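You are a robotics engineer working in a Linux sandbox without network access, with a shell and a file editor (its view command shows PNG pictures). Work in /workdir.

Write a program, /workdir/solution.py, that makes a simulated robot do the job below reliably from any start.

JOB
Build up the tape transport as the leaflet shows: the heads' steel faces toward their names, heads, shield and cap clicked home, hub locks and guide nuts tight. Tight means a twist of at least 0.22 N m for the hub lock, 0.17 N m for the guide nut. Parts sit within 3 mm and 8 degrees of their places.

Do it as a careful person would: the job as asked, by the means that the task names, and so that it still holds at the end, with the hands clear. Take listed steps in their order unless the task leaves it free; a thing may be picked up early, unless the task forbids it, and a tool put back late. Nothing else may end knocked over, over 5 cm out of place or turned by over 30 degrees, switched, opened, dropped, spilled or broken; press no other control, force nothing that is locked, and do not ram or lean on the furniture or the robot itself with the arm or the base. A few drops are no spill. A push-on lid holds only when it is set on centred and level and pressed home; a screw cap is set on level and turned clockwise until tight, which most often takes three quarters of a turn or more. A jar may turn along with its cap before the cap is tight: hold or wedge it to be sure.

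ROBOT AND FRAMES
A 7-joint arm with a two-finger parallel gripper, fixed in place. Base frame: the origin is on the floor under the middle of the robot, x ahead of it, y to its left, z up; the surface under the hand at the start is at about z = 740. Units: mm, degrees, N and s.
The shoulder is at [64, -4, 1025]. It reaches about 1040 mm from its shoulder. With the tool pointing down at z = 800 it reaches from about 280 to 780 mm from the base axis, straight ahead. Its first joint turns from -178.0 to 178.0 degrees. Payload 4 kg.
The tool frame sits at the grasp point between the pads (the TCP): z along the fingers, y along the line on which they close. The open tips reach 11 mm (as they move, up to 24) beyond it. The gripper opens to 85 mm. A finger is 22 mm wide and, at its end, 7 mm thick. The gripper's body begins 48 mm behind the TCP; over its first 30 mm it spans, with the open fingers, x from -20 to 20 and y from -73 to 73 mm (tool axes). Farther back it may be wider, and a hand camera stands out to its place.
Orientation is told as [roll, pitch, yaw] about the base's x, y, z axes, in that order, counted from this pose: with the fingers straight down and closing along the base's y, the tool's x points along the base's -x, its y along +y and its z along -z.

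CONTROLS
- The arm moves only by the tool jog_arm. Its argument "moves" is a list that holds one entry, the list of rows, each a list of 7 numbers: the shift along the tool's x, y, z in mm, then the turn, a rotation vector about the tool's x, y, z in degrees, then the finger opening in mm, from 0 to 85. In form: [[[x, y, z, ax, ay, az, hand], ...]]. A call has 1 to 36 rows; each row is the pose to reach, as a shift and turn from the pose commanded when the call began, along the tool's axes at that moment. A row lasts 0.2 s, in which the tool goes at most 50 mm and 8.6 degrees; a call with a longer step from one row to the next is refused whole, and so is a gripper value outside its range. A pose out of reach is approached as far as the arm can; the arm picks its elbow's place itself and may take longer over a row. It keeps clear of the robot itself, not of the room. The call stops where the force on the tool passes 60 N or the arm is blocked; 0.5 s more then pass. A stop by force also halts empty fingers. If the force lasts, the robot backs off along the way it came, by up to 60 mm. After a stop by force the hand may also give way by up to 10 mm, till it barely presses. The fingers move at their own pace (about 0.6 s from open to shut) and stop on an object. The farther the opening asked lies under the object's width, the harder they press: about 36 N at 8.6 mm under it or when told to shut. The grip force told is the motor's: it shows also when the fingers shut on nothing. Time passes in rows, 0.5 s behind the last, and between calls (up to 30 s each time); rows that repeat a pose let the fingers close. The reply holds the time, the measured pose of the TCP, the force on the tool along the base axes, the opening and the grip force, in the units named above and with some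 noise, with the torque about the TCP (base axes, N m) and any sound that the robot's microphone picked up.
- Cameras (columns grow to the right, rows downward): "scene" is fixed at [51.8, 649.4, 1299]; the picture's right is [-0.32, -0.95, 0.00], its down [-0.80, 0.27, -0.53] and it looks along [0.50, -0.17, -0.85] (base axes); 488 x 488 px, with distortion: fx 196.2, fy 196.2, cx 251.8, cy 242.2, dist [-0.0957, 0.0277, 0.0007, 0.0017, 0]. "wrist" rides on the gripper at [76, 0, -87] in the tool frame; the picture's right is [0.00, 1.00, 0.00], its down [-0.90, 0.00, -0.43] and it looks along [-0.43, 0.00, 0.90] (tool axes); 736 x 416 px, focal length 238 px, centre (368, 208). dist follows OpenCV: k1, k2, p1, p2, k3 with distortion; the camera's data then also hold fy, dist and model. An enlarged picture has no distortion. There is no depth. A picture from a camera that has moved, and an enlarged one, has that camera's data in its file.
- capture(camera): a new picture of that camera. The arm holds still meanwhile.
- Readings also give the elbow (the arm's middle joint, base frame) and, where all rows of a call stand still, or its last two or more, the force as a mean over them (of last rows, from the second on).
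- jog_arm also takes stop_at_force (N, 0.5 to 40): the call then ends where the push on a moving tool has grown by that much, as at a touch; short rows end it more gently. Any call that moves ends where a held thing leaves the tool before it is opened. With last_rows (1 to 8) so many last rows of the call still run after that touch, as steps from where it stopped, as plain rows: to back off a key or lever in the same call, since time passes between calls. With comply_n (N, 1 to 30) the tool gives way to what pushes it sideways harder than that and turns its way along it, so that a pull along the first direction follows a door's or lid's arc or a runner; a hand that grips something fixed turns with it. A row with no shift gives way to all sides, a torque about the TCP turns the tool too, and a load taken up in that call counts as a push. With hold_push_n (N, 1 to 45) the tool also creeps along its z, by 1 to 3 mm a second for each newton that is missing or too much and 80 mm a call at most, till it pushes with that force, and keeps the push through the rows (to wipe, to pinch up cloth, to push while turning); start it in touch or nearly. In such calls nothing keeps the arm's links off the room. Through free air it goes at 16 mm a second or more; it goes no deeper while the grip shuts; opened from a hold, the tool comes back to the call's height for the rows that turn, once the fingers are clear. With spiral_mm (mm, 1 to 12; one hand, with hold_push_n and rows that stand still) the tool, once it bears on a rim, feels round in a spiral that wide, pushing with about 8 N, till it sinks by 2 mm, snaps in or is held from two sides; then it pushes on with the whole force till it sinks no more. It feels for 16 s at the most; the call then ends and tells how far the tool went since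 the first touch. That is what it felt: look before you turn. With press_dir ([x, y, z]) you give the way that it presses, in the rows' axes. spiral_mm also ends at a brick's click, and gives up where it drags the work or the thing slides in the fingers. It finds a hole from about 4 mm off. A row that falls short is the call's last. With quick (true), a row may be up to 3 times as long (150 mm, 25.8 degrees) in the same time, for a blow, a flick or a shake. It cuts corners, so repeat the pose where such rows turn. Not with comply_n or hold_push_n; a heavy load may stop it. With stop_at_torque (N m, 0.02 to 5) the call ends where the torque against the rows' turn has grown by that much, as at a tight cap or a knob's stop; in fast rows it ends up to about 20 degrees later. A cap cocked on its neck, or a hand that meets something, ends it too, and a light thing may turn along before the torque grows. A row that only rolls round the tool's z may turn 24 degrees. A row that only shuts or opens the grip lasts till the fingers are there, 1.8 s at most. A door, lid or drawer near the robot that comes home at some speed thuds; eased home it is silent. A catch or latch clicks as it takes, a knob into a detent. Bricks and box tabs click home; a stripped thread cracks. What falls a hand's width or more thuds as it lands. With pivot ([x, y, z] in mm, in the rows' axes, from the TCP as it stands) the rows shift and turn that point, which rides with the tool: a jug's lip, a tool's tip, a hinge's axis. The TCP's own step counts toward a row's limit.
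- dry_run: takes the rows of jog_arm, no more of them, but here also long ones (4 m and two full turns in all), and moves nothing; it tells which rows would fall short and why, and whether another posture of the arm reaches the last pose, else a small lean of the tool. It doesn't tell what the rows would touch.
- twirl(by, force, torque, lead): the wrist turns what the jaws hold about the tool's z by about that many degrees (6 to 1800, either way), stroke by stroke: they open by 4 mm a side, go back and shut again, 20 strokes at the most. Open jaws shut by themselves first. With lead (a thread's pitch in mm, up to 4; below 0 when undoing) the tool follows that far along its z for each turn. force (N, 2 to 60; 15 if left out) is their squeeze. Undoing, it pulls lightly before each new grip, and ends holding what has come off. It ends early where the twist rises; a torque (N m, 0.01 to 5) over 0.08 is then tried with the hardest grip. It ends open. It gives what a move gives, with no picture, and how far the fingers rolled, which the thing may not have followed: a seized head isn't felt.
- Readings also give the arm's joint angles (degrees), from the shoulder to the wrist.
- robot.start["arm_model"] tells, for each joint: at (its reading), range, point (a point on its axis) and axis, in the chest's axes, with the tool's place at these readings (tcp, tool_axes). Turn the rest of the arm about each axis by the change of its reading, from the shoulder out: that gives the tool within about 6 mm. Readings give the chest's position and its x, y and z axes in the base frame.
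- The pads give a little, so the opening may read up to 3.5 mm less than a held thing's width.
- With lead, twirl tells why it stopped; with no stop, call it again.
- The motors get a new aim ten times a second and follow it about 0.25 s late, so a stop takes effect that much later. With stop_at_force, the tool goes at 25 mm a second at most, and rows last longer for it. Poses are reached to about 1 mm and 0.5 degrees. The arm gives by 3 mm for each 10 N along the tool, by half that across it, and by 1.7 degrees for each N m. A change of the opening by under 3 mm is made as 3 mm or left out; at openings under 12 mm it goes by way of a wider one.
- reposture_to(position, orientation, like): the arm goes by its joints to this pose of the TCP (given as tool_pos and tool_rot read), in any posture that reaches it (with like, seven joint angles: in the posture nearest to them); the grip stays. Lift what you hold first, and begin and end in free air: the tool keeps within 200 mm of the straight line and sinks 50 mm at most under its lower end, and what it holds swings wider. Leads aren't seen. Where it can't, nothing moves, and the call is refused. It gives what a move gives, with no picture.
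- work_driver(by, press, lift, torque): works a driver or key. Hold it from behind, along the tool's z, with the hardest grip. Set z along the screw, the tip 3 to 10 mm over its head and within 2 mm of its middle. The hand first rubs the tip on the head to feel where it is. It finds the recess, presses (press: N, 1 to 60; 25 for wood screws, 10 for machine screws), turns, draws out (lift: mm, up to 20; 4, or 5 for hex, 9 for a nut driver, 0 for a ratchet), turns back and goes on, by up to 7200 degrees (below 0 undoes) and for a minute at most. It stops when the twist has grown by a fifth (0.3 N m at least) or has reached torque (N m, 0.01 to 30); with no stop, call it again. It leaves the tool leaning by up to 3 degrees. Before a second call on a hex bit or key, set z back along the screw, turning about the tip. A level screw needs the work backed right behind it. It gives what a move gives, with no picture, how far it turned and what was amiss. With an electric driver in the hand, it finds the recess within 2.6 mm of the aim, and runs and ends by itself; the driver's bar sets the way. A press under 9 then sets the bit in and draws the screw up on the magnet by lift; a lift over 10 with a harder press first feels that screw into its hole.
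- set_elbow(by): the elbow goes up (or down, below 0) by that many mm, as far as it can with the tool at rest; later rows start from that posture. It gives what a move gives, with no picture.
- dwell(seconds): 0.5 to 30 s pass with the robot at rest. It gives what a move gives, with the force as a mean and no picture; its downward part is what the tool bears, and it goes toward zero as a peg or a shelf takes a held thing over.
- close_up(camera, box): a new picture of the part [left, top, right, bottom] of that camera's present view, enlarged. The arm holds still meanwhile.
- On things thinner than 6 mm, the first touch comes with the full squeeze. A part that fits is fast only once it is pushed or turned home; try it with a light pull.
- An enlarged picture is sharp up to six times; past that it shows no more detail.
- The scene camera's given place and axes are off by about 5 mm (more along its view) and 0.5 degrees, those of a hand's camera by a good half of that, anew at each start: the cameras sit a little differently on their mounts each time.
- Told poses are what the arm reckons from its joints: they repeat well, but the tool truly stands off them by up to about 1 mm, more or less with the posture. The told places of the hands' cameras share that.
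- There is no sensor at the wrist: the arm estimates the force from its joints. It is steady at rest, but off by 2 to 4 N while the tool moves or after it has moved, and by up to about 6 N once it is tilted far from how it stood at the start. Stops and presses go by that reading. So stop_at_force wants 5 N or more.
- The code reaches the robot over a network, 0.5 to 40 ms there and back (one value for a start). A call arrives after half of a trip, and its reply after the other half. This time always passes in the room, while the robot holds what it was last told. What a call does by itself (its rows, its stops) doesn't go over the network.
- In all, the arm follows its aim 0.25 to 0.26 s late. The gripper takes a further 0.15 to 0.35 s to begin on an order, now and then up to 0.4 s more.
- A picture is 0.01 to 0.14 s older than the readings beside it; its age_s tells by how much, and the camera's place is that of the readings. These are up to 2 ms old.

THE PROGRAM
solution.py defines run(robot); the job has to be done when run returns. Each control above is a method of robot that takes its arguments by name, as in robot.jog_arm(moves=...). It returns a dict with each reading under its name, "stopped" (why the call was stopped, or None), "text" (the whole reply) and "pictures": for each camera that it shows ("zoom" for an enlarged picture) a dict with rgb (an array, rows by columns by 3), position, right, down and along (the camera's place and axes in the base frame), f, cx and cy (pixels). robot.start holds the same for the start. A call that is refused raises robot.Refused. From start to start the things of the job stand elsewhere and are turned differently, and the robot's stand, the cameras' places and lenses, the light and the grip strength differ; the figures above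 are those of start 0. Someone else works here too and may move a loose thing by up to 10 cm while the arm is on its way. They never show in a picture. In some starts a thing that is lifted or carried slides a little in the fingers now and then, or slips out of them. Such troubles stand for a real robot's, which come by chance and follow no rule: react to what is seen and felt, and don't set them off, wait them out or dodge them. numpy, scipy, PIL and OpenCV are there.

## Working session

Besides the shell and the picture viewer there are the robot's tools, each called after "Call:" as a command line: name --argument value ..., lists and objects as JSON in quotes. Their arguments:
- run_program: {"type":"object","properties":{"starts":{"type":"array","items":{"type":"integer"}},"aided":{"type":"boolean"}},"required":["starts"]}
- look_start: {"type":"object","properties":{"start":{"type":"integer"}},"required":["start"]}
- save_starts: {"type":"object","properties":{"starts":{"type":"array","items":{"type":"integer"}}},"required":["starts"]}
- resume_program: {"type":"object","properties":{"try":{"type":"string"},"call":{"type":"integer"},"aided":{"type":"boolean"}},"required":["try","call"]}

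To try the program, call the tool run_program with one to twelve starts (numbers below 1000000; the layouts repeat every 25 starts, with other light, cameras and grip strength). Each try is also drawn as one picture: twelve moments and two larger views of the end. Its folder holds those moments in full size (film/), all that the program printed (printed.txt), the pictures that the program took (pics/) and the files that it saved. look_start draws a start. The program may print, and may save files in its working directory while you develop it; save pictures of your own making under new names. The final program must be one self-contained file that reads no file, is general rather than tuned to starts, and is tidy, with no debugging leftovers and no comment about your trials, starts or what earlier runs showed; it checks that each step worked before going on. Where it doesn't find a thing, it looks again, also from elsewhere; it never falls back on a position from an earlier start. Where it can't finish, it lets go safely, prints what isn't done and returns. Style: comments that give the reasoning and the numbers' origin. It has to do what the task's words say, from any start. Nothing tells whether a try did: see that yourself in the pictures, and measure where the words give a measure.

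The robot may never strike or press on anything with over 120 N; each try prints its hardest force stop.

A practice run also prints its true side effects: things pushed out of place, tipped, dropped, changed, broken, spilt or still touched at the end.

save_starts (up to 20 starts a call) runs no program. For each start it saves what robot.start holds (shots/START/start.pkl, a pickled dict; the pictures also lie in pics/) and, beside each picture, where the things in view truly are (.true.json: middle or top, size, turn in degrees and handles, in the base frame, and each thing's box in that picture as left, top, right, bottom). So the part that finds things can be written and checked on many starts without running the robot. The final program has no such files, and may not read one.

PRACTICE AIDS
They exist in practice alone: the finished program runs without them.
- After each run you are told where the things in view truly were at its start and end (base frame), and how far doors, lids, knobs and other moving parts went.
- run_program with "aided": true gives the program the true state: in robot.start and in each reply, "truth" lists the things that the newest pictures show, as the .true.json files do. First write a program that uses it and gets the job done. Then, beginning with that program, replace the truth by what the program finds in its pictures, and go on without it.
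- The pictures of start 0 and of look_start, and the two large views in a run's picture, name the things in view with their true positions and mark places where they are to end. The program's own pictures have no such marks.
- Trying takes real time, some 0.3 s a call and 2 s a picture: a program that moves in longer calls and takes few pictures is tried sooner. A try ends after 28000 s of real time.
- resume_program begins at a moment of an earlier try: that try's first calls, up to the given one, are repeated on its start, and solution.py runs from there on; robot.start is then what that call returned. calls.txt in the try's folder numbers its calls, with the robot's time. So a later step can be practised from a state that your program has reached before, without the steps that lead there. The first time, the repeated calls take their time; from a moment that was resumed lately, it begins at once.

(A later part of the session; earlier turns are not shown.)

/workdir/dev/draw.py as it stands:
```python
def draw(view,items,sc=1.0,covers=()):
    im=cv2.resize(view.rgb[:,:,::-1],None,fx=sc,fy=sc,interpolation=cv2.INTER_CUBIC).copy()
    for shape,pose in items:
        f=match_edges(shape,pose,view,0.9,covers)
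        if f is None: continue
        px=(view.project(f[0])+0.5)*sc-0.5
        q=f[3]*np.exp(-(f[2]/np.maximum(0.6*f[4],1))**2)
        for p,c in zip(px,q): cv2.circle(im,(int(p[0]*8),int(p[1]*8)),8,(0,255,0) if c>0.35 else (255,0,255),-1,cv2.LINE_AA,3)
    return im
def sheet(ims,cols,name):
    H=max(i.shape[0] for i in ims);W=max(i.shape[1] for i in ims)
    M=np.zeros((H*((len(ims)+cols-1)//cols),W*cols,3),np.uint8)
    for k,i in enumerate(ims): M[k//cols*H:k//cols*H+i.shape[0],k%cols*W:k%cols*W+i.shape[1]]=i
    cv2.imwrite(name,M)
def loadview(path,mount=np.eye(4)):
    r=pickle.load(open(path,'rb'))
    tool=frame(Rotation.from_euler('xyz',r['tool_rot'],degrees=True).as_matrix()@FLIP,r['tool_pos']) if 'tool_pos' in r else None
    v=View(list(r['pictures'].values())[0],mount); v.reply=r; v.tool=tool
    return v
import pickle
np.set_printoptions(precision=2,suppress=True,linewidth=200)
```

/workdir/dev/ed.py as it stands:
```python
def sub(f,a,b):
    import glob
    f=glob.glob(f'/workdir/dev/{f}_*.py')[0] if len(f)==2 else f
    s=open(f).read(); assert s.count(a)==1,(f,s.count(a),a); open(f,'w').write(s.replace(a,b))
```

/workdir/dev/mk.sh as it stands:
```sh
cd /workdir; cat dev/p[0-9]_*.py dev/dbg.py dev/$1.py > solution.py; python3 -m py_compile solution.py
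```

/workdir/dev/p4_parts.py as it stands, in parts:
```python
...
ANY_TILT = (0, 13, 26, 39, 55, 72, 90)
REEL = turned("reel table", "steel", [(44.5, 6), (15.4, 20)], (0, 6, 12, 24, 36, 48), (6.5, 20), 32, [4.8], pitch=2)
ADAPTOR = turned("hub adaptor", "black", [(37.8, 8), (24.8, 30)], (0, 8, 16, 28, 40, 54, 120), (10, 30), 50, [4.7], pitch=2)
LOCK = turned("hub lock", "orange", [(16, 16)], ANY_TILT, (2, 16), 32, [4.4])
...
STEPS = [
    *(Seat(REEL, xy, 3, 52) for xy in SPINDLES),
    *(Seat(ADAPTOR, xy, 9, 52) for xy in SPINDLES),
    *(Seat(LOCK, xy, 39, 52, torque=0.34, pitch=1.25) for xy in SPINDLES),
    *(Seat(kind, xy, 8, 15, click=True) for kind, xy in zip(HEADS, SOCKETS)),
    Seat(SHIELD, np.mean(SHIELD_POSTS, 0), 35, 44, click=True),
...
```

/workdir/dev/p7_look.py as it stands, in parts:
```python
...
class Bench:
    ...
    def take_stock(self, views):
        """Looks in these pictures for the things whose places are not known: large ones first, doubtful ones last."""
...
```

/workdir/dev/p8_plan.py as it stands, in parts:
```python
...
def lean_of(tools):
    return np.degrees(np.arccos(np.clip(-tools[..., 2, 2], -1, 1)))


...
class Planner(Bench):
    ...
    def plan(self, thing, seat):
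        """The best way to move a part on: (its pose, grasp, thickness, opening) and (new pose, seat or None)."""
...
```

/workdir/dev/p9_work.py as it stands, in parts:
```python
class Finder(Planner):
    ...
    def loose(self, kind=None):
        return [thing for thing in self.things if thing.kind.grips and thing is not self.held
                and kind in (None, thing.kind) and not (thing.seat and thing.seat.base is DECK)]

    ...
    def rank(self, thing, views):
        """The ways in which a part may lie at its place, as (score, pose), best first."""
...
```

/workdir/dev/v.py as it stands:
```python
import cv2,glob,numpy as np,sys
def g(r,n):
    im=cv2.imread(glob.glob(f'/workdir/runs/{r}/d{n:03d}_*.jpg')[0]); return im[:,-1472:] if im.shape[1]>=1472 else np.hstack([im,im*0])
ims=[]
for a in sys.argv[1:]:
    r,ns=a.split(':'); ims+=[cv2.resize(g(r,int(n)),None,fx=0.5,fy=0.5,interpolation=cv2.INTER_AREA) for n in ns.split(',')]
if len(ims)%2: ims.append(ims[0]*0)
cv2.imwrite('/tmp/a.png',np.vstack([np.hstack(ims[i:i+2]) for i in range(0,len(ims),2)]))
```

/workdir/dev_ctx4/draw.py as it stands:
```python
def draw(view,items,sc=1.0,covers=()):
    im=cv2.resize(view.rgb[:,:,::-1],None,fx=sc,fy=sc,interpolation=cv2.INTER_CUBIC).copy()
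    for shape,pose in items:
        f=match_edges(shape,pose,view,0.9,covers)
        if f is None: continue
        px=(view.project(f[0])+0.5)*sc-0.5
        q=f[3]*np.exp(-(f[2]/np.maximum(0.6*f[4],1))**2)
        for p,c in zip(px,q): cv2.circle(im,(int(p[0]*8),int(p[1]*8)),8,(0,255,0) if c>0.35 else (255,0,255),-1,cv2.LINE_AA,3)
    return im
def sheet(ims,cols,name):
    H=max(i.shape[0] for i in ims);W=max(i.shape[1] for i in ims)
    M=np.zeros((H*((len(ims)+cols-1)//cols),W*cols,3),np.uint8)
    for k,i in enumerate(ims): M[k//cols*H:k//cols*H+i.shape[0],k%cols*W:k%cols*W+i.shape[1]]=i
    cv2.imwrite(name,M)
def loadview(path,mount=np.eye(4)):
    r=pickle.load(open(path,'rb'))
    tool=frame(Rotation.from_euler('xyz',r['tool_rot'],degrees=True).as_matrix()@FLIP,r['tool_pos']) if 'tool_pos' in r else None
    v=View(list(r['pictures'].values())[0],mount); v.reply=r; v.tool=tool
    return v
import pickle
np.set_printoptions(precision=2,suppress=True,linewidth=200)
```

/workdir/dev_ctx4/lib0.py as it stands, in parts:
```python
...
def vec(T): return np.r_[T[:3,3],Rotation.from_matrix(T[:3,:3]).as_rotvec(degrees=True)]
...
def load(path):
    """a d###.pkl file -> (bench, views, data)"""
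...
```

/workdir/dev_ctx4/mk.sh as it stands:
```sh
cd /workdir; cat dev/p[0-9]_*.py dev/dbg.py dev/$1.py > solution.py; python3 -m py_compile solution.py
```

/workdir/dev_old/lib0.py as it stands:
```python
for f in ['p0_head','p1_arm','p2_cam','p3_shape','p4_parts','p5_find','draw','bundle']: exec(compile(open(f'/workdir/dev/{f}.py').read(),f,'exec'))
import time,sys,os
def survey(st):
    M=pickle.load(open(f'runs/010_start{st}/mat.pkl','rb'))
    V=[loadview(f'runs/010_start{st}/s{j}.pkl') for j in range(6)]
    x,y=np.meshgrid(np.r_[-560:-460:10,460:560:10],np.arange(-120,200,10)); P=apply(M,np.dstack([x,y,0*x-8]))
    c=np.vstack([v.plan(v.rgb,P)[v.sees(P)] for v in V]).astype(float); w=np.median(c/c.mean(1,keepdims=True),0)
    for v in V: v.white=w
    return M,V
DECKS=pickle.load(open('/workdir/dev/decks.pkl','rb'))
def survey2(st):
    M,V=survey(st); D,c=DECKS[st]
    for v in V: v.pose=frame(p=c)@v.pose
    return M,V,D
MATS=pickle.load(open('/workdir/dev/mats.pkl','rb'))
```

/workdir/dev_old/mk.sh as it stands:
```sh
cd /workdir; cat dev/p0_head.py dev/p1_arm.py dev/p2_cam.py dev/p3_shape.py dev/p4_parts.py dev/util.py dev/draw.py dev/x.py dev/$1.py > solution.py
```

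```bash
cd /workdir && cut -c1-260 runs/050_start35/log.txt | head -120
```

```text
  JOINTS [  44.97   24.17    0.     89.9     0.07   66.01 -141.2 ] [81.8, 32.7, 59.3, 91.3, -29.0, 72.9, -113.9] (np.float64(0.6326981113057587), 0.22006235661728402)
deck [388.98 374.5  788.29  -0.03   0.04 -45.04] mount [ 0.47  1.05 -1.31 -0.14  0.08 -0.12] 0.69 t=53 call=30 F=[ 1.1  1.1 -1.4] w=85.1 
  DONE t=53 call=30 F=[ 1.1  1.1 -1.4] w=85.1  0.1 12:50:05 {}
reel table inspect 2 0.73 rival 0.00 (was 0.77) [276.14 622.01 748.26] moved [0.18 0.13 0.05] up [0. 0. 1.] d002_inspect t=82 call=36 F=[ 0.2  0.5 -1.5] w=85.1 
  plan c=0.5 lean 0/0 t=32 open=47 to deck hold [  0.    0.   31.3   0.  180.    0. ]
  last 0.77/0.75 [ 0.21 -0.03  0.  ] d003_last
  down [ 0.41 -0.52 -0.94  0.09  0.06 -0.25] t=92 call=40 F=[-0.2  1.7 -2.7] w=47.1 
  grip 32 t=93 call=41 F=[ 0.4 -1.9 -1. ] w=31.9  28.9
  TESTDROP reel table 6 11 [365.35 492.37 884.52] 
SETBACK the reel table slipped out t=98 call=44 F=[-0.1 -0.7 -1.7] w=23.2 the held thing left the tool [365.  492.4 885.1] 
  verify 0.10 [ 0.22 -1.41 -1.06 -1.82  1.8  -0.  ] [0.1  0.08 0.08 0.05 0.05 0.05 0.05 0.05 0.05 0.04 0.03 0.04 0.06 0.06 0.05 0.05 0.05 0.05] d004_verify
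SETBACK the reel table is not on its seat t=108 call=50 F=[ 0.9  0.6 -2. ] w=85.1  [347.1 477.2 883.1] 
reel table inspect 2 0.23 rival 0.17 (was 0.73) [368.69 484.12 800.29] moved [ 3.66 -7.8   9.01] up [0. 0. 1.] d005_inspect t=118 call=55 F=[ 0.8  1.1 -1. ] w=85.1 
reel table inspect 4 0.13 rival 0.10 (was 0.73) [352.3 494.5 830.5] moved [-15.86   5.18  38.35] up [ 0.31 -0.26  0.91] d006_inspect t=132 call=59 F=[ 0.9  0.2 -3.3] w=85.1 
SETBACK the reel table is not where it was t=132 call=59 F=[ 0.9  0.2 -3.3] w=85.1  [346.6 473.6 882.4] 
  search; lacking {} d007_search
reel table inspect 2 0.60 rival 0.16 (was 0.39) [356.34 515.16 818.59] moved [-0.12 -1.73  1.05] up [ 0.21 -0.66  0.72] d008_inspect t=165 call=68 F=[ 1.3  0.2 -1. ] w=85.1 
  plan c=2.2 lean 21/23 t=32 open=47 to deck hold [-12.07   0.    30.29   0.   157.5    0.  ]
  last 0.67/0.63 [0.3  0.36 0.01] d009_last
  down [-0.16  0.1   0.05 -0.24 -0.06 -0.22] t=174 call=72 F=[ 0.4  0.7 -1.1] w=47.1 
  grip 32 t=176 call=73 F=[-0.2  1.6 -0.9] w=30.8  35.2
  TESTDROP reel table 7 12 [365.2  491.5  884.78] 
SETBACK the reel table slipped out t=181 call=76 F=[-0.2  1.6 -2.6] w=23.2 the held thing left the tool [364.9 491.1 885. ] 
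  verify 0.12 [-1.12  0.52  5.16 -0.4   4.6   0.  ] [0.11 0.11 0.12 0.06 0.05 0.05 0.06 0.06 0.06 0.05 0.04 0.05 0.04 0.06 0.06 0.06 0.05 0.05] d010_verify
SETBACK the reel table is not on its seat t=192 call=82 F=[ 2.1  2.  -3.6] w=85.1  [356.4 471.9 883.6] 
reel table inspect 2 0.16 rival 0.11 (was 0.60) [350.65 505.46 826.64] moved [-10.57  14.18  34.58] up [-0.39 -0.    0.92] d011_inspect t=202 call=87 F=[ 1.   1.2 -2.7] w=85.1 
SETBACK the reel table is not where it was t=202 call=87 F=[ 1.   1.2 -2.7] w=85.1  [347.8 476.7 882.9] 
  search; lacking {} d012_search
reel table inspect 2 0.63 rival 0.00 (was 0.74) [351.62 540.1  788.53] moved [-0.09 -0.07  0.01] up [-0.   -0.01  1.  ] d013_inspect t=235 call=98 F=[ 0.5  1.  -2.9] w=85.1 
  plan c=0.5 lean 1/0 t=32 open=47 to deck hold [  0.    0.   31.3   0.  180.    0. ]
  last 0.62/0.59 [ 0.02 -0.37  0.01] d014_last
  down [ 0.22 -0.38  0.43 -0.15  0.24  0.03] t=244 call=102 F=[ 1.2  1.6 -2.7] w=47.1 
  grip 32 t=246 call=103 F=[ 1.1  0.9 -1.6] w=31.9  35.2
  hold 0.72 [ 0.46  0.   -0.  ] [-0.01  0.83  0.  ] d015_hold t=250 call=106 F=[-1.4  1.5 -1.7] w=31.9 
  locate 0.68 [-0.03  0.28  0.1   0.01 -0.   -0.03] d016_locate
  close [-0.09  0.22  0.45] [-0.13  0.16  0.23]
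  put left -1.1 [-0.25 -0.28 -1.15] t=262 call=111 F=[ 0.6 -0.3 -2.5] w=31.9  
  verify 0.78 [ 0.31 -0.64 -0.24 -0.01  0.02  0.  ] [0.78 0.78 0.7  0.49 0.24 0.23 0.18 0.16 0.16 0.15 0.14 0.12 0.11 0.09 0.08 0.08 0.07 0.06] d017_verify
  DONE t=272 call=117 F=[ 0.  -0.2 -2.2] w=85.1  0.1 12:52:25 {}
reel table inspect 2 0.68 rival 0.20 (was 0.56) [688.8  313.62 746.33] moved [ 0.37  0.1  -0.57] up [-0.09 -0.1   0.99] d018_inspect t=282 call=121 F=[ 1.   1.1 -2.2] w=85.1 
  plan c=1.0 lean 2/7 t=32 open=47 to deck hold [ -1.73   0.    31.19   0.   172.5    0.  ]
  last 0.79/0.77 [-0.41 -0.02  0.02] d019_last
  down [ 0.23  0.78 -0.36 -0.17  0.08 -0.03] t=291 call=125 F=[0.7 1.  0.7] w=47.1 
  grip 32 t=293 call=126 F=[-1.3  0.2 -1. ] w=31.5  35.4
  TESTDROP reel table 5 12 [514.29 350.53 913.49] heard: thud
SETBACK the reel table slipped out t=299 call=129 F=[ 1.2  1.4 -1.2] w=23.2 the held thing left the tool [505.6 348.9 895.7] 
  verify 0.14 [ 0.31  0.16  5.55  3.54 -0.39  0.  ] [0.11 0.13 0.14 0.08 0.09 0.09 0.08 0.08 0.08 0.1  0.08 0.06 0.06 0.06 0.06 0.07 0.06 0.05] d020_verify
SETBACK the reel table is not on its seat t=309 call=135 F=[-0.2  0.5 -2.2] w=85.1  [485.9 341.9 883. ] 
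reel table inspect 2 0.17 rival 0.11 (was 0.68) [502.04 352.17 793.49] moved [-5.56  1.49  2.11] up [0.11 0.   0.99] d021_inspect t=319 call=140 F=[-0.3 -1.  -1.9] w=85.1 
SETBACK the reel table is not where it was t=319 call=140 F=[-0.3 -1.  -1.9] w=85.1  [511.8 350.  886.4] 
  search; lacking {'reel table': 1} d022_search
  review hub lock 0.7 0.7 [ 0.42 -0.39  0.93]
  review hub lock 0.72 0.68 [0.29 0.18 0.05]
  review guide nut 0.85 0.83 [-0.05  0.03  0.21]
  review guide flange 0.81 0.83 [ 0.4  -0.19  0.57]
  review guide flange 0.75 0.75 [-0.01 -0.02  0.21]
  review guide flange 0.77 0.76 [ 0.13 -0.21  0.58]
  review record head 0.34 0.54 [-0.77  2.04 -2.95]
  review cap 0.56 0.55 [ 0.47 -0.45 -0.26]
  search; lacking {} d023_search
  JOINTS [ 39.18  29.     0.    95.41   1.6   40.74 -94.74] [70.3, 35.3, 49.1, 96.7, -37.4, 48.5, -62.1] (np.float64(0.19095989895624477), 0.14146933355041585)
reel table inspect 2 0.17 rival 0.12 (was 0.23) [507.19 340.7  806.07] moved [  8.7  -14.48 -18.15] up [-0.01 -0.04  1.  ] d024_inspect t=381 call=164 F=[ 0.3 -0.9 -1.1] w=85.1 
SETBACK the reel table is not where it was t=381 call=164 F=[ 0.3 -0.9 -1.1] w=85.1  [483.6 338.7 915.3] 
  search; lacking {} d025_search
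reel table inspect 2 0.74 rival 0.00 (was 0.81) [578.1  355.86 788.5 ] moved [-0.01  0.1   0.  ] up [-0. -0.  1.] d026_inspect t=403 call=173 F=[ 0.3  1.8 -1.8] w=85.1 
  plan c=0.5 lean 0/0 t=32 open=47 to deck hold [  0.    0.   31.3   0.  180.    0. ]
  last 0.80/0.78 [ 0.11 -0.02 -0.01] d027_last
  down [ 0.09  0.13 -0.21 -0.   -0.09  0.03] t=413 call=177 F=[ 0.1  0.5 -2. ] w=47.1 
  grip 32 t=414 call=178 F=[ 0.5  0.2 -2. ] w=31.9  28.9
  TESTDROP reel table 3 8 [506.63 350.63 883.92] 
SETBACK the reel table slipped out t=418 call=181 F=[-0.4  0.  -0.7] w=22.0 the held thing left the tool [505.6 349.7 883.4] 
  verify 0.13 [ 0.15  0.57  5.66  1.   -1.66 -0.  ] [0.13 0.13 0.13 0.09 0.09 0.09 0.09 0.09 0.08 0.09 0.08 0.06 0.05 0.06 0.06 0.06 0.06 0.04] d028_verify
SETBACK the reel table is not on its seat t=428 call=187 F=[ 0.   0.4 -1. ] w=85.1  [484.5 341.6 882.7] 
reel table inspect 2 0.14 rival 0.11 (was 0.74) [510.12 337.42 811.63] moved [  2.76 -12.35  20.25] up [ 0.08 -0.08  0.99] d029_inspect t=438 call=192 F=[ 0.2  1.5 -1.3] w=85.1 
SETBACK the reel table is not where it was t=438 call=192 F=[ 0.2  1.5 -1.3] w=85.1  [490.9 334.2 883.1] 
  search; lacking {} d030_search
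reel table inspect 2 0.82 rival 0.00 (was 0.75) [553.44 383.77 788.5 ] moved [ 0.16 -0.2  -0.01] up [-0. -0.  1.] d031_inspect t=460 call=201 F=[-0.5  0.  -1.3] w=85.1 
  plan c=0.5 lean 0/0 t=32 open=47 to deck hold [  0.    0.   31.3   0.  180.    0. ]
  last 0.80/0.78 [-0.13  0.18 -0.01] d032_last
  down [-0.2   0.47  0.4  -0.17 -0.16  0.3 ] t=470 call=205 F=[ 0.1 -0.1 -1.5] w=47.1 
  grip 32 t=472 call=206 F=[ 1.6 -1.   0.4] w=31.5  35.3
  TESTDROP reel table 2 8 [506.57 350.57 894.72] 
SETBACK the reel table slipped out t=476 call=209 F=[ 1.8  1.  -0.5] w=22.8 the held thing left the tool [506.  350.5 884.4] 
  verify 0.15 [ 0.37 -0.82  0.48 -2.91 -2.38  0.  ] [0.15 0.13 0.14 0.14 0.09 0.09 0.09 0.09 0.1  0.09 0.08 0.08 0.07 0.06 0.07 0.07 0.06 0.06] d033_verify
SETBACK the reel table is not on its seat t=485 call=215 F=[-0.1  1.4 -1.7] w=84.7  [491.5 333.5 883.3] 
reel table inspect 2 0.12 rival 0.10 (was 0.82) [505.7  347.96 789.9 ] moved [-1.08 -3.48 -1.46] up [0.03 0.09 1.  ] d034_inspect t=494 call=220 F=[ 0.7 -0.3 -1.4] w=84.7 
SETBACK the reel table is not where it was t=494 call=220 F=[ 0.7 -0.3 -1.4] w=84.7  [506.8 355.  885.6] 
  search; lacking {'reel table': 1} d035_search
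  review hub lock 0.72 0.7 [-0.22  0.37  0.27]
  review hub lock 0.74 0.68 [-0.16 -0.27  0.4 ]
  review guide nut 0.81 0.83 [-0.32 -0.34  1.21]
  review guide flange 0.82 0.83 [ 0.   -0.14  0.62]
  review guide flange 0.73 0.75 [-0.07 -0.25  0.26]
  review guide flange 0.77 0.76 [ 0.01 -0.02  0.47]
  review record head 0.52 0.54 [-0.32  0.39 -5.76]
  review cap 0.55 0.55 [0.16 0.04 0.88]
  search; lacking {'reel table': 1} d036_search
  review guide nut 0.78 0.81 [ 0.23 -1.11  0.13]
  review guide flange 0.81 0.83 [-0.16  0.12 -0.15]
  review guide flange 0.83 0.76 [-0.01  0.3  -0.33]
  search; lacking {'reel table': 1} d037_search
  review hub lock 0.79 0.68 [ 0.25  0.33 -0.32]
  review guide nut 0.77 0.83 [ 1.67 -0.05 -1.62]
  review guide flange 0.85 0.75 [ 0.38 -0.01  0.23]
  review cap 0.68 0.55 [ 0.2  -0.36  0.9 ]
  review guide sleeve 0.51 0.52 [-0.76 -0.07 -0.48]
  search; lacking {} d038_search
  review guide nut 0.77 0.83 [0.18 0.15 0.23]
reel table inspect 2 0.05 rival 0.04 (was 0.21) [682.43  72.36 781.9 ] moved [-13.87 -16.78  -0.12] up [ 0.57 -0.5   0.65] d039_inspect t=578 call=250 F=[ 2.4 -0.4 -1.2] w=84.7 
SETBACK the reel table is not where it was t=578 call=250 F=[ 2.4 -0.4 -1.2] w=84.7  [669.1  85.6 870.2] 
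  review guide nut 0.8 0.83 [-0.15 -0.1  -0.24]
  review guide flange 0.67 0.75 [ 0.15 -1.65  0.06]
  search; lacking {'reel table': 1} d040_search
  review hub lock 0.72 0.7 [0.1  0.05 0.46]
  review hub lock 0.71 0.68 [-0.39  0.04  0.52]
  review guide nut 0.81 0.83 [-1.53  0.04  0.61]
  review guide flange 0.82 0.83 [ 0.37 -0.07  0.47]
  review guide flange 0.75 0.75 [-0.49  0.1   0.26]
  review guide flange 0.77 0.76 [ 0.   -0.38  0.51]
  review record head 0.52 0.54 [-0.27  0.22 -6.17]
```

View /workdir/runs/050_start35/film.png

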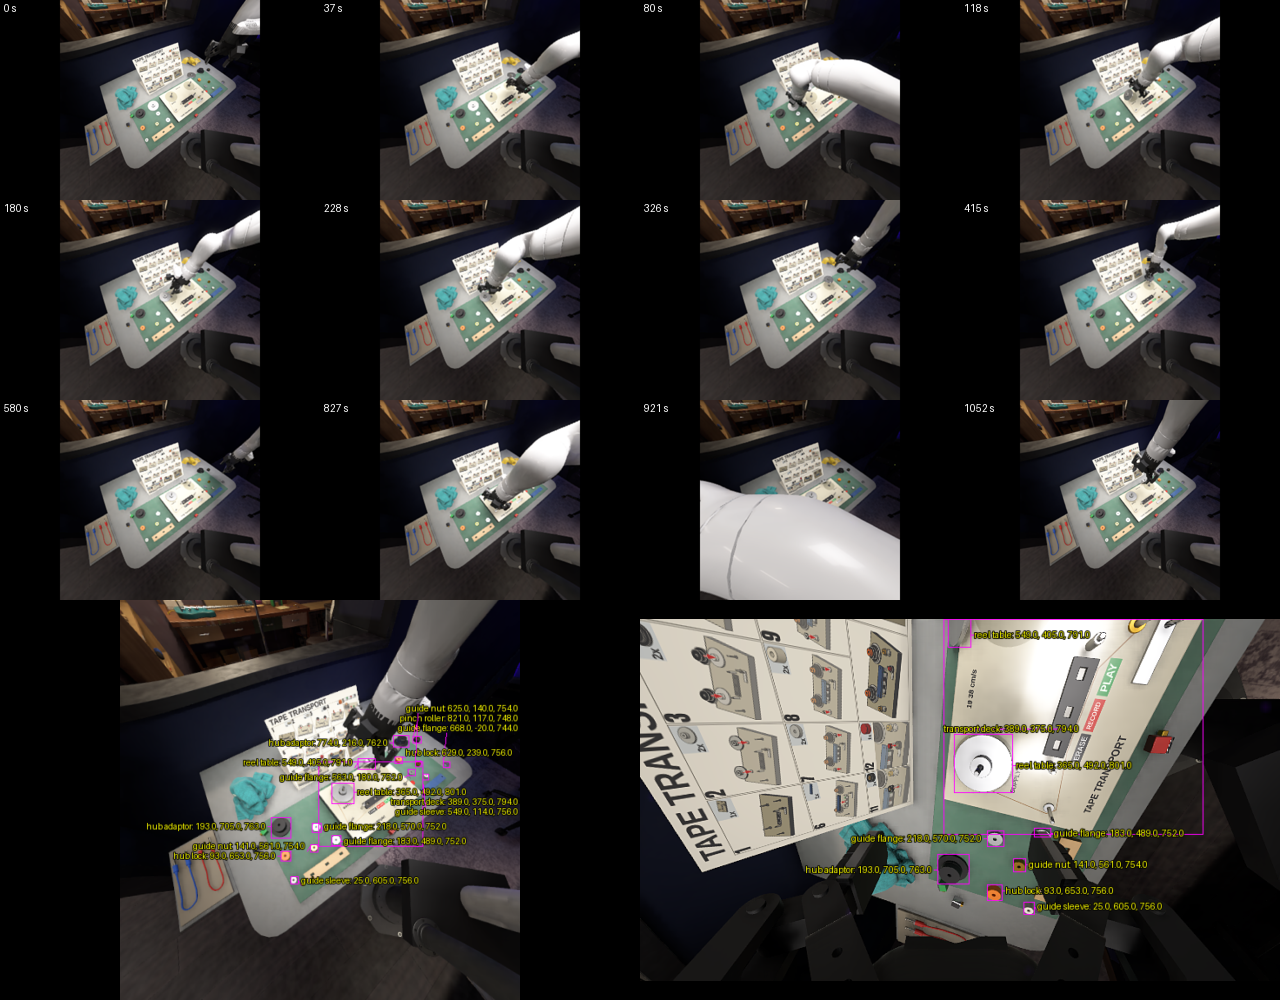

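```bash
cd /workdir && python3 dev/v.py 050_start35:35,36,8 && ls runs/050_start35 | head -80 | tr '\n' ' '
```

```text
calls.txt d001_survey.jpg d001_survey.pkl d002_inspect.jpg d002_inspect.pkl d003_last.jpg d003_last.pkl d004_verify.jpg d004_verify.pkl d005_inspect.jpg d005_inspect.pkl d006_inspect.jpg d006_inspect.pkl d007_search.jpg d007_search.pkl d008_inspect.jpg d008_inspect.pkl d009_last.jpg d009_last.pkl d010_verify.jpg d010_verify.pkl d011_inspect.jpg d011_inspect.pkl d012_search.jpg d012_search.pkl d013_inspect.jpg d013_inspect.pkl d014_last.jpg d014_last.pkl d015_hold.jpg d015_hold.pkl d016_locate.jpg d016_locate.pkl d017_verify.jpg d017_verify.pkl d018_inspect.jpg d018_inspect.pkl d019_last.jpg d019_last.pkl d020_verify.jpg d020_verify.pkl d021_inspect.jpg d021_inspect.pkl d022_search.jpg d022_search.pkl d023_search.jpg d023_search.pkl d024_inspect.jpg d024_inspect.pkl d025_search.jpg d025_search.pkl d026_inspect.jpg d026_inspect.pkl d027_last.jpg d027_last.pkl d028_verify.jpg d028_verify.pkl d029_inspect.jpg d029_inspect.pkl d030_search.jpg d030_search.pkl d031_inspect.jpg d031_inspect.pkl d032_last.jpg d032_last.pkl d033_verify.jpg d033_verify.pkl d034_inspect.jpg d034_inspect.pkl d035_search.jpg d035_search.pkl d036_search.jpg d036_search.pkl d037_search.jpg d037_search.pkl d038_search.jpg d038_search.pkl d039_inspect.jpg d039_inspect.pkl d040_search.jpg 
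```

View /tmp/a.png

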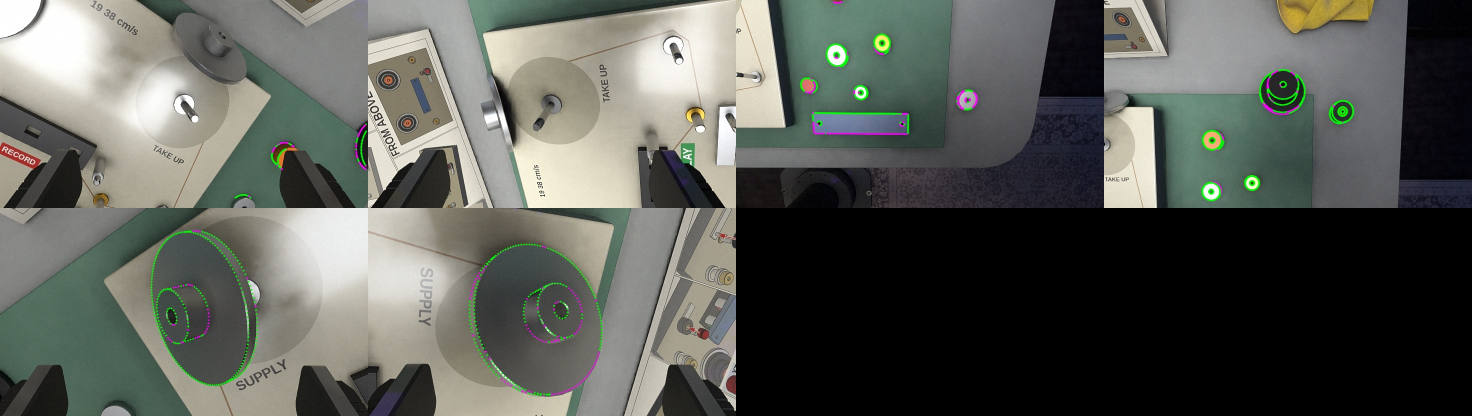

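```bash
cd /workdir && cat dev/lib0.py && cat dev/ed.py && cat dev/s.py | head -60
```

```text
import glob,time,sys,os,pickle,json
for f in sorted(glob.glob('/workdir/dev/p[0-9]_*.py'))+['/workdir/dev/draw.py']: exec(compile(open(f).read(),f,'exec'))
np.set_printoptions(precision=2,suppress=True,linewidth=200)
def vec(T): return np.r_[T[:3,3],Rotation.from_matrix(T[:3,:3]).as_rotvec(degrees=True)]
def DEBUG(*a): pass
def unpack(d,mount,white,w=85):
    v=View(d,mount,white); v.covers=[(hand_shape(d.get('w',w)),d['hand'])]; return v
def bench(st):
    S=pickle.load(open(glob.glob(f'/workdir/runs/02[01]_start{st}/survey.pkl')[0],'rb'))
    class R: start=pickle.load(open(f'/workdir/shots/{st}/start.pkl','rb'))
    b=Bench(R); b.mount,b.white=S['mount'],S['white']
    b.deck,b.mat,b.leaflet=Thing(DECK,S['deck']),Thing(MAT,S['mat']),Thing(LEAFLET,S['leaflet']); b.things=[b.mat,b.deck,b.leaflet]
    return b,[unpack(d,b.mount,b.white) for d in S['views']],[unpack(d,b.mount,b.white) for d in S['close']]
def truth(st): return json.load(open(f'/workdir/shots/{st}/pics/000_scene.true.json'))['things']
def crop(V,t,half=45,n=130,cov=()):
    v=max(V,key=lambda v:v.sees(level_grid(t.middle,15,1),cov).sum()+0.1*unit(v.pose[:3,3]-t.middle)[2])
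    c=v.project(t.middle); r=max(half,t.shape.size*1.1)*0.6*v.f/np.linalg.norm(v.pose[:3,3]-t.middle); k=n/2/r
    im=draw(v,[(t.shape,t.pose)],k); im=cv2.getRectSubPix(im,(n,n),tuple(map(float,(c+.5)*k)))
    cv2.putText(im,f'{t.kind.name[:8]} {t.score:.2f}',(2,12),0,0.42,(0,255,255),1); return im
KINDS={k.name:k for k in (*STOCK,DECK,MAT,LEAFLET)}
def load(path):
    """a d###.pkl file -> (bench, views, data)"""
    D=pickle.load(open(path,'rb')); S=D['state']; folder=os.path.dirname(path)
    class R: start=pickle.load(open(folder+'/start.pkl','rb'))
    b=Fitter(R); b.mount,b.white=S['mount'],S['white']
    for name,pose,score,seat in S['things']:
        t=Thing(KINDS[name],pose,score); t.seat=None if seat is None else STEPS[seat]; b.things.append(t)
    b.mat,b.deck,b.leaflet=b.things[:3]
    if S['held'] is not None: b.held,b.hold=b.things[S['held']],S['hold']
    V=[]
    for d in D['views']:
        v=View(dict(d,rgb=cv2.imdecode(d['rgb'],1)),b.mount,b.white); v.covers=[(hand_shape(round(d['w'])),d['hand'])]; V.append(v)
    b.arm.pose=b.arm.aim=D['views'][-1]['hand']; b.arm.width=D['views'][-1]['w']
    return b,V,D
def near(b,D): return min((t for t in b.things if t.kind.name==D['kind']),key=lambda t:np.linalg.norm(t.pose[:3,3]-D['pose'][:3,3]))
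def zoom(v,p,half,n=400,items=(),cov=()):
    c=v.project(p); r=half*v.f/np.linalg.norm(v.pose[:3,3]-p); k=n/2/r
    return cv2.getRectSubPix(draw(v,items,k,cov),(n,n),tuple(map(float,(c+.5)*k)))
def sub(f,a,b):
    import glob
    f=glob.glob(f'/workdir/dev/{f}_*.py')[0] if len(f)==2 else f
    s=open(f).read(); assert s.count(a)==1,(f,s.count(a),a); open(f,'w').write(s.replace(a,b))
# s.py [n] : compact summary of the last n runs (or a folder)
import sys,glob,re
a=sys.argv[1] if len(sys.argv)>1 else '1'
ds=sorted(glob.glob('/workdir/runs/*'))[-int(a):] if len(a)<3 else glob.glob(f'/workdir/runs/{a}*')
def nums(s): return [float(x) for x in re.findall(r'-?\d+\.?\d*(?:e-?\d+)?',s)]
for d in ds:
    out=[]; cur=''
    for l in open(d+'/log.txt'):
        l=l.rstrip(); w=l.split(); n=nums(l)
        if not w: continue
        pic=(re.findall(r'd(\d\d\d)_',l) or [''])[0]
        if w[0]=='deck': cur+=f'deck {n[:6]} mount {n[6:12]} {n[12]}'
        elif 'inspect' in w[:4]:
            if cur: out.append(cur)
            mv=sum(x*x for x in n[7:10])**.5
            cur=f"{pic} {''.join(x[:3] for x in l.split(' inspect')[0].split())} i{n[1]:.2f}"+(f'/{n[2]:.2f}' if n[2]>.5*n[1] else '')+(f' MV{mv:.0f}' if mv>4 else '')+(f' up{n[12]:.2f}' if abs(n[12])<.97 else '')
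        elif w[0]=='plan': cur+=(f' L{w[3]}' if w[3]!='0/0' else '')+('' if w[7]=='deck' else ' >'+w[7])
        elif w[0]=='last': cur+=f' l{w[1]}'.replace('0.','.') if n[0]<.55 or n[1]<.55 else ''
        elif w[0]=='hold': cur+=f' h{n[0]:.2f}'.replace('0.','.')+(f'({n[1]:.1f},{n[5]:.1f})' if abs(n[1])>1.2 or abs(n[5])>1.5 else '')
        elif w[0]=='locate': cur+=f' loc{n[0]:.2f}({max(abs(n[1]),abs(n[2])):.1f},{n[6]:.1f})' if n[0]<.5 or max(abs(n[1]),abs(n[2]))>.9 or abs(n[6])>.3 else ''
        elif w[0]=='put': cur+=f' p{n[0]:.1f}'+('S' if 'first touch' in l else '')
        elif w[0]=='push': cur+='*' if 'True' in l else '.'
        elif w[0]=='pushed': cur+=f' PUSHED{n[0]:.1f}{w[-1][0]}'
        elif w[0]=='screw': cur+=' s'+re.findall(r'rolled: (-?\d+)',l)[0]+('T' if 'rose' in l else '')
        elif w[0]=='verify': cur+=f' v{n[0]:.2f}'.replace('0.','.')+(f'({n[1]:.1f},{n[2]:.1f},{n[3]:.1f})' if max(map(abs,n[1:4]))>1.1 else '')
        elif w[0]=='DONE': cur+=' ok'; last=l
        elif w[0]=='grip': gf=n[-1]
        elif w[0]=='review':
            if n[0]<.3: cur+=f' gone({w[1][:3]}{w[2][:3]})'
        elif w[0] in("close","down","stage"): pass
        elif w[0]=="JOINTS": cur+=" J" if n[12]<10 else ""
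        else: out+=[cur,'   '+re.sub(' +',' ',l)[:210]]; cur='  '
    out.append(cur)
    print(d[-11:],'grip',gf,re.findall(r't=\d+',last),re.findall(r'\d\d:\d\d:\d\d',last)); print('\n'.join(x for x in out if x.strip()))
```

```bash
cd /workdir && python3 - <<'E'
exec(open('dev/ed.py').read())
sub('p4','(0, 6, 12, 24, 36, 48)','(0, 6, 12, 24, 36, 48, 61, 75)')
sub('p4','(0, 8, 16, 28, 40, 54, 120)','(0, 8, 16, 28, 40, 54, 70, 87, 104, 120)')
E
cat > /tmp/t1.py <<'E'
exec(open('/workdir/dev/lib0.py').read())
def DEBUG(tag,*a):
    if tag=='cand': print(a[0].name,round(a[1][0],2),vec(a[1][1])[:3],a[1][1][2,:3])
    if tag=='plan': print('plan',a[1],a[2] and (lean_of(a[2][0][0]@a[2][0][1]),lean_of(a[2][1][0]@a[2][0][1]),a[2][1][1]))
b,V,D=load('/workdir/runs/050_start35/d035_search.pkl')
b.dropped={REEL}
t0=time.time(); b.take_stock(V); print(time.time()-t0)
for t in b.loose(REEL):
    print(t.score,vec(t.pose)); r=b.rank(t,V); print(r[0][0],vec(r[0][1]),r[0][1][2,:3]); t.pose=r[0][1]
    try: b.plan(t,STEPS[1])
    except Setback as e: print(e)
E
python3 /tmp/t1.py
```

```text
reel table 0.05 [669.48 312.76 776.95] [-0.75 -0.62  0.24]
reel table 0.19 [507.76 336.23 810.4 ] [ 0.04 -0.06  1.  ]
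reel table 0.15 [382.55 392.33 834.35] [0.66 0.7  0.26]
reel table 0.09 [485.14 414.15 832.38] [-0.57 -0.66  0.49]
reel table 0.09 [479.21 274.23 778.97] [ 0.05 -0.11  0.99]
reel table 0.2 [513.65 318.58 864.73] [-0.62  0.6   0.5 ]
reel table 0.08 [404.37 422.54 821.43] [ 0.36 -0.64  0.68]
reel table 0.07 [488.65 390.67 828.37] [-0.55 -0.66  0.5 ]
reel table 0.08 [471.65 267.7  782.28] [ 0.01 -0.04  1.  ]
7.42483377456665
0.2020729826563276 [513.65 318.58 864.73  41.98  42.7   -0.91]
0.20259178081858645 [513.67 318.56 864.69  41.98  42.7   -0.91] [-0.62  0.6   0.5 ]
plan 2.8058111830222985 (np.float64(44.886680987049154), np.float64(14.964729156285156), <__main__.Seat object at 0x7f3e7ef41d10>)
```

```bash
cd /workdir && grep -h -B2 "SETBACK.*slipped" runs/04[0-7]_*/log.txt runs/03*/log.txt | grep -v "^--" | cut -c1-170 | head -90
```

```text
  down [-0.01 -0.73  0.11  0.2  -0.14  0.15] t=1515 call=591 F=[-2.1 -0.9  2.9] w=40.0 
  grip 24.5 t=1516 call=592 F=[-2.2  0.1  3.5] w=23.9  34.0
SETBACK the guide nut slipped out t=1517 call=593 F=[-2.  -0.9  0.3] w=13.9 stopped in row 5: the held thing left the tool; the commanded pose is now t [ 663.8 -326.2  79
  down [-0.38 -0.15 -0.6  -0.21  0.13 -0.21] t=971 call=379 F=[-0.2 -0.5 -0.2] w=47.2 
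  grip 32 t=973 call=380 F=[-0.2 -0.5 -0.5] w=31.5  33.5
SETBACK the guide flange slipped out t=974 call=381 F=[-0.6 -2.  -2. ] w=20.8 stopped in row 5: the held thing left the tool; the commanded pose is now t [321.3 399.6 798
```

```bash
cd /workdir && grep  -A3 "SETBACK" runs/04[0-7]_*/log.txt | grep -v "^--" | grep "SETBACK\|inspect" | sed 's/runs.//; s/.log.txt.//' | cut -c1-150 | head -90
```

```text
040_start4SETBACK no record head was found t=563 call=268 F=[-0.3 -0.5 -1.8] w=85.1  [855.3   5.  917.5] 
040_start4SETBACK no record head was found t=689 call=322 F=[-1.  -0.2 -1.7] w=85.1  [855.    5.1 918. ] 
040_start4SETBACK no record head was found t=815 call=378 F=[-0.7  0.5 -1.2] w=85.1  [854.2   6.6 916.9] 
040_start4SETBACK no record head was found t=944 call=436 F=[-2.   1.8 -3. ] w=85.1  [854.3   6.2 917.3] 
040_start4SETBACK no record head was found t=1069 call=490 F=[-0.7  1.5 -1.2] w=85.1  [854.5   5.9 917.6] 
040_start4SETBACK no record head was found t=1195 call=546 F=[-0.7  0.2 -0.5] w=85.1  [854.7   6.2 918. ] 
040_start4SETBACK no record head was found t=1319 call=600 F=[-1.5  1.6 -0.4] w=85.1  [854.5   6.  918.3] 
040_start4SETBACK no record head was found t=1446 call=656 F=[-0.8  1.9 -0.7] w=85.1  [855.1   4.7 917.7] 
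040_start4SETBACK no record head was found t=1574 call=714 F=[-1.1  0.6  0.2] w=85.1  [855.3   5.3 917.1] 
040_start4SETBACK no record head was found t=1704 call=770 F=[-0.6  0.8 -0.5] w=85.1  [856.5   8.3 920.9] 
041_start4SETBACK the hand was stopped on its way t=203 call=89 F=[ 0.1 -0.1 -1.3] w=40.7 stopped in row 5: the held thing left the tool; the commande
041_start4hub adaptor inspect 2 0.64 rival 0.14 (was 0.55) [272.88 684.89 748.18] moved [ 0.23 -0.   -0.02] up [ 0.01 -0.    1.  ] d015_inspect t=219 
041_start4SETBACK the hand was stopped on its way t=1112 call=434 F=[-1.9  1.1 -0.5] w=23.2 stopped in row 9: the held thing left the tool; the comman
041_start4guide flange inspect 2 0.73 rival 0.33 (was 0.75) [586.42 137.63 748.24] moved [ 0.19  0.94 -2.84] up [0. 0. 1.] d078_inspect t=1128 call=44
041_start4SETBACK the guide nut is not where it was t=1583 call=595 F=[ 2.2  1.7 -0.7] w=85.1  [747.2  75.  837.9] 
041_start4guide nut inspect 2 0.65 rival 0.30 (was 0.70) [747.09  24.43 748.21] moved [-0.09  0.43  0.01] up [ 0. -0.  1.] d112_inspect t=1602 call=60
042_start5SETBACK the reel table has moved t=102 call=38 F=[0.7 1.1 2.1] w=47.2  [707.7 190.9 819.8] 
042_start5reel table inspect 2 0.70 rival 0.00 (was 0.79) [346.62 551.69 748.16] moved [-0.55  0.33 -0.05] up [0.01 0.   1.  ] d004_inspect t=112 call
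042_start5SETBACK the reel table is not where it was t=157 call=65 F=[ 0.9 -0.5  0.1] w=85.3  [688.9 190.3 841. ] 
042_start5reel table inspect 2 0.75 rival 0.00 (was 0.75) [622.1  221.53 748.17] moved [-0.    0.14 -0.04] up [-0.  0.  1.] d011_inspect t=178 call=76
042_start6SETBACK the erase head is not on its seat t=446 call=220 F=[ 0.8 -0.4 -0.6] w=85.1  [437.2 280.1 887.6] 
042_start6SETBACK the erase head is not where it was t=630 call=278 F=[ 2.1 -0.8 -1.4] w=85.1  [893.7 120.3 893. ] 
042_start6SETBACK the erase head is not where it was t=692 call=302 F=[ 0.1 -1.1  1.2] w=85.1  [526.2 -56.1 844.3] 
042_start6SETBACK the erase head is not where it was t=894 call=362 F=[ 0.5 -0.7 -0.6] w=85.1  [289.8 721.4 836.9] 
042_start6SETBACK the erase head is not where it was t=1102 call=422 F=[ 0.8 -0.8  1.2] w=85.1  [293.5 723.1 839. ] 
042_start6SETBACK the fingers met something t=1704 call=700 F=[1.4 1.  5.9] w=36.1  [810.7 -37.2 767.9] 
042_start6SETBACK the fingers met something t=1740 call=718 F=[ 1.1  1.9 10.8] w=35.6  [811.1 -38.2 767.2] 
042_start7SETBACK the hand was stopped on its way t=530 call=262 F=[-0.9  3.4 -0.6] w=17.5 stopped in row 15: the held thing left the tool; the comman
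042_start7play head inspect 2 0.80 rival 0.58 (was 0.69) [448.24 463.91 798.19] moved [ 0.04 -0.12 -0.05] up [-1.  0. -0.] d048_inspect t=556 call=271
042_start7SETBACK the fingers met something t=612 call=299 F=[1.9 3.2 3.9] w=38.8 stopped in row 4: the force on the tool changed by as much as was as
043_start12SETBACK the play head has moved t=668 call=342 F=[1.4 0.2 0.8] w=38.8  [568.4 336.5 813.3] 
043_start12play head inspect 2 0.65 rival 0.51 (was 0.66) [545.44 369.79 757.9 ] moved [-1.53 10.55 -0.01] up [ 1. -0. -0.] d063_inspect t=678 call=34
043_start13SETBACK the erase head has moved t=408 call=202 F=[ 0.9 -1.7  1.9] w=39.1  [330.2 551.1 811.3] 
043_start13erase head inspect 2 0.54 rival 0.42 (was 0.71) [357.54 538.35 757.91] moved [ 2.73  0.13 -0.01] up [ 1.  0. -0.] d037_inspect t=420 call=2
044_start1SETBACK the hand was stopped on its way t=660 call=233 F=[-1.4 -1.7  1.6] w=14.3 stopped in row 4: the held thing left the tool; the command
044_start1SETBACK the record head did not lie right between the fingers t=773 call=284 F=[ 0.8  2.1 -1.1] w=43.7  [410.  254.5 787. ] 
044_start1record head inspect 2 0.65 rival 0.50 (was 0.56) [414.91 246.48 759.01] moved [ 0.79 -1.3   1.14] up [ 1.   -0.03  0.  ] d052_inspect t=781 
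044_start1SETBACK the guide nut slipped out t=1517 call=593 F=[-2.  -0.9  0.3] w=13.9 stopped in row 5: the held thing left the tool; the commanded po
044_start1guide nut inspect 2 0.63 rival 0.00 (was 0.76) [ 658.77 -326.55  740.21] moved [0.18 0.3  0.01] up [ 0. -0.  1.] d110_inspect t=1533 call=60
044_start14SETBACK the hub lock has moved t=357 call=200 F=[-0.6 -1.7  1.4] w=47.2  [694.3 -66.9 811.3] 
044_start14hub lock inspect 2 0.79 rival 0.00 (was 0.90) [ 175.21 -710.74  748.2 ] moved [-0.05 -0.59 -0.  ] up [ 0. -0.  1.] d024_inspect t=373 call=
044_start14SETBACK the hub lock is not where it was t=556 call=263 F=[-0.4  0.3  0.2] w=85.2  [693.7 -67.5 838.6] 
044_start15SETBACK the reel table is not where it was t=135 call=58 F=[-0.6 -0.9 -0.7] w=85.2  [654.2 281.5 837.9] 
044_start15SETBACK the play head did not lie right between the fingers t=738 call=268 F=[-1.  -1.   0.6] w=44.4  [132.  594.2 786.7] 
044_start15play head inspect 2 0.67 rival 0.56 (was 0.63) [134.97 602.62 757.94] moved [0.58 2.77 0.02] up [1. 0. 0.] d050_inspect t=747 call=273 F=[-
044_start15play head inspect 4 0.67 rival 0.48 (was 0.63) [135.12 602.84 757.96] moved [0.74 3.   0.06] up [ 1. -0.  0.] d051_inspect t=759 call=277 F
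044_start15SETBACK the hand was stopped on its way t=910 call=355 F=[-0.9 -1.9  0.4] w=23.2 stopped in row 11: the held thing left the tool; the comma
044_start15SETBACK the guide flange is not on its seat t=919 call=361 F=[-0.3 -1.9  1.3] w=85.2  [278.9 457.9 877.2] 
044_start15guide flange inspect 2 0.69 rival 0.00 (was 0.75) [274.39 497.08 789.94] moved [-11.4   17.73  -1.77] up [ 0.1  -0.15  0.98] d067_inspect t
044_start15SETBACK the hand was stopped on its way t=1114 call=465 F=[ 0.  -2.3 -0.1] w=20.8 stopped in row 11: the held thing left the tool; the comm
044_start15guide flange inspect 2 0.74 rival 0.00 (was 0.74) [190.98 585.41 748.23] moved [0.46 0.18 0.02] up [-0.  0.  1.] d090_inspect t=1132 call=4
044_start18SETBACK the hand was stopped on its way t=200 call=88 F=[-1.4  0.3  0.6] w=41.1 stopped in row 5: the held thing left the tool; the command
044_start18SETBACK the hand was stopped on its way t=280 call=129 F=[-0.2  1.1  1.1] w=40.7 stopped in row 6: the held thing left the tool; the comman
044_start18hub adaptor inspect 2 0.73 rival 0.17 (was 0.67) [821.49 217.27 740.17] moved [-0.12  0.32 -0.03] up [-0.01  0.    1.  ] d023_inspect t=296
044_start18SETBACK the hub lock has moved t=499 call=202 F=[-2.1  0.   0.3] w=47.4  [751.8 136.4 814.4] 
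044_start18hub lock inspect 2 0.05 rival 0.03 (was 0.81) [776.05 113.59 760.82] moved [ 16.16 -17.47   6.17] up [ 0.74 -0.64  0.19] d037_inspect t=506
044_start18SETBACK the hub lock is not where it was t=506 call=207 F=[-1.1 -0.4  2.1] w=85.1  [733.8 127.6 838.1] 
044_start18hub lock inspect 2 0.82 rival 0.00 (was 0.79) [683.88 109.4  748.19] moved [ 0.22 -0.09 -0.01] up [-0.  0.  1.] d039_inspect t=524 call=216
044_start18SETBACK it found no way there; nothing moved t=738 call=279 F=[ 0.2 -0.5 -1.2] w=39.6  [180.  334.9 896.3] out of reach, approached as far 
044_start18record head inspect 2 0.65 rival 0.53 (was 0.67) [149.02 398.06 757.92] moved [-0.16 -0.13 -0.01] up [1. 0. 0.] d052_inspect t=755 call=288
044_start18record head inspect 4 0.65 rival 0.45 (was 0.67) [148.99 398.1  757.94] moved [-0.17 -0.11  0.04] up [ 1. -0.  0.] d053_inspect t=769 call=
044_start18SETBACK it found no way there; nothing moved t=788 call=296 F=[-1.7 -0.2  0.4] w=39.2  [179.3 337.  899.5] 
044_start18record head inspect 2 0.67 rival 0.52 (was 0.65) [148.91 398.16 757.91] moved [-0.12  0.1  -0.04] up [1. 0. 0.] d054_inspect t=805 call=305
044_start18SETBACK it found no way there; nothing moved t=821 call=309 F=[ 0.6 -1.5 -1.5] w=39.2  [171.1 348.6 900.7] 
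044_start18record head inspect 2 0.68 rival 0.52 (was 0.67) [148.86 398.11 757.92] moved [-0.05 -0.06  0.  ] up [ 1. -0.  0.] d055_inspect t=838 call=
044_start18SETBACK it found no way there; nothing moved t=854 call=322 F=[ 0.1 -1.7  0.6] w=39.6  [174.2 347.7 899.7] 
044_start18record head inspect 2 0.64 rival 0.48 (was 0.68) [148.99 398.12 757.93] moved [ 0.17 -0.02  0.01] up [ 1. -0.  0.] d056_inspect t=871 call=
044_start18SETBACK it found no way there; nothing moved t=884 call=335 F=[-0.9 -0.3 -0.1] w=39.2  [173.4 347.  900.1] 
044_start18record head inspect 2 0.66 rival 0.49 (was 0.64) [148.78 398.14 757.92] moved [-0.21  0.03  0.  ] up [ 1. -0.  0.] d057_inspect t=897 call=
044_start18SETBACK it found no way there; nothing moved t=911 call=344 F=[-2.1 -0.6  0. ] w=39.6  [176.1 346.  899.6] 
044_start18record head inspect 2 0.67 rival 0.53 (was 0.66) [148.95 398.06 757.91] moved [ 0.13 -0.04 -0.02] up [1. 0. 0.] d058_inspect t=924 call=349
044_start18SETBACK it found no way there; nothing moved t=937 call=353 F=[-0.3  1.2 -1.8] w=38.9  [172.6 347.5 880.3] out of reach, approached as far 
044_start18record head inspect 2 0.66 rival 0.51 (was 0.67) [148.94 398.04 757.92] moved [-0.   -0.03  0.01] up [ 1. -0.  0.] d059_inspect t=949 call=
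044_start18SETBACK it found no way there; nothing moved t=962 call=362 F=[ 0.6 -1.9 -1.5] w=39.2  [175.2 343.8 882.7] out of reach, approached as far 
044_start18record head inspect 2 0.65 rival 0.52 (was 0.66) [148.9  398.05 757.92] moved [-0.03 -0.   -0.01] up [ 1. -0.  0.] d060_inspect t=976 call=
044_start18SETBACK it found no way there; nothing moved t=992 call=373 F=[-1.6  0.7 -1.4] w=39.2  [173.8 346.9 900. ] 
044_start18record head inspect 2 0.66 rival 0.52 (was 0.65) [148.95 398.23 757.92] moved [0.05 0.18 0.  ] up [ 1. -0.  0.] d061_inspect t=1010 call=38
044_start18SETBACK it found no way there; nothing moved t=1023 call=386 F=[-1.  -0.9 -1.2] w=38.9  [171.  348.8 881. ] out of reach, approached as far
044_start18record head inspect 2 0.68 rival 0.51 (was 0.66) [148.98 398.23 757.92] moved [0.02 0.   0.01] up [ 1. -0.  0.] d062_inspect t=1037 call=39
044_start18SETBACK it found no way there; nothing moved t=1052 call=397 F=[ 0.  -1.3 -2. ] w=39.6  [172.  348.4 900.2] 
044_start18record head inspect 2 0.68 rival 0.50 (was 0.68) [149.   398.14 757.91] moved [ 0.02 -0.09  0.01] up [ 1. -0.  0.] d063_inspect t=1067 call
044_start18SETBACK it found no way there; nothing moved t=1083 call=408 F=[-0.4 -1.3 -0.1] w=39.2  [175.6 345.2 900.7] 
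044_start18record head inspect 2 0.65 rival 0.51 (was 0.68) [148.93 398.04 757.92] moved [-0.04 -0.12 -0.01] up [ 1. -0.  0.] d064_inspect t=1098 call
044_start18SETBACK it found no way there; nothing moved t=1112 call=419 F=[ 0.9 -1.1 -0.9] w=39.2  [173.1 346.5 883.2] out of reach, approached as far
044_start18record head inspect 2 0.67 rival 0.49 (was 0.65) [148.76 398.08 757.92] moved [-0.2   0.06  0.01] up [ 1. -0.  0.] d065_inspect t=1124 call
044_start18SETBACK it found no way there; nothing moved t=1137 call=428 F=[-1.  -1.4 -0.4] w=38.9  [173.1 346.9 900.9] 
044_start18record head inspect 2 0.67 rival 0.54 (was 0.67) [148.79 397.96 757.92] moved [ 0.03 -0.12 -0.02] up [ 1. -0.  0.] d066_inspect t=1150 call
044_start18record head inspect 4 0.67 rival 0.44 (was 0.67) [148.86 398.05 757.94] moved [ 0.11 -0.04  0.03] up [ 1. -0.  0.] d067_inspect t=1163 call
044_start18SETBACK it found no way there; nothing moved t=1181 call=441 F=[-0.7 -1.2 -0.3] w=39.2  [178.3 337.8 900.7] 
044_start18record head inspect 2 0.67 rival 0.52 (was 0.67) [149.02 398.13 757.91] moved [ 0.14  0.1  -0.05] up [1. 0. 0.] d068_inspect t=1197 call=44
```

```bash
cd /workdir && sh dev/mk.sh e13
```

```text
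(no output)
```

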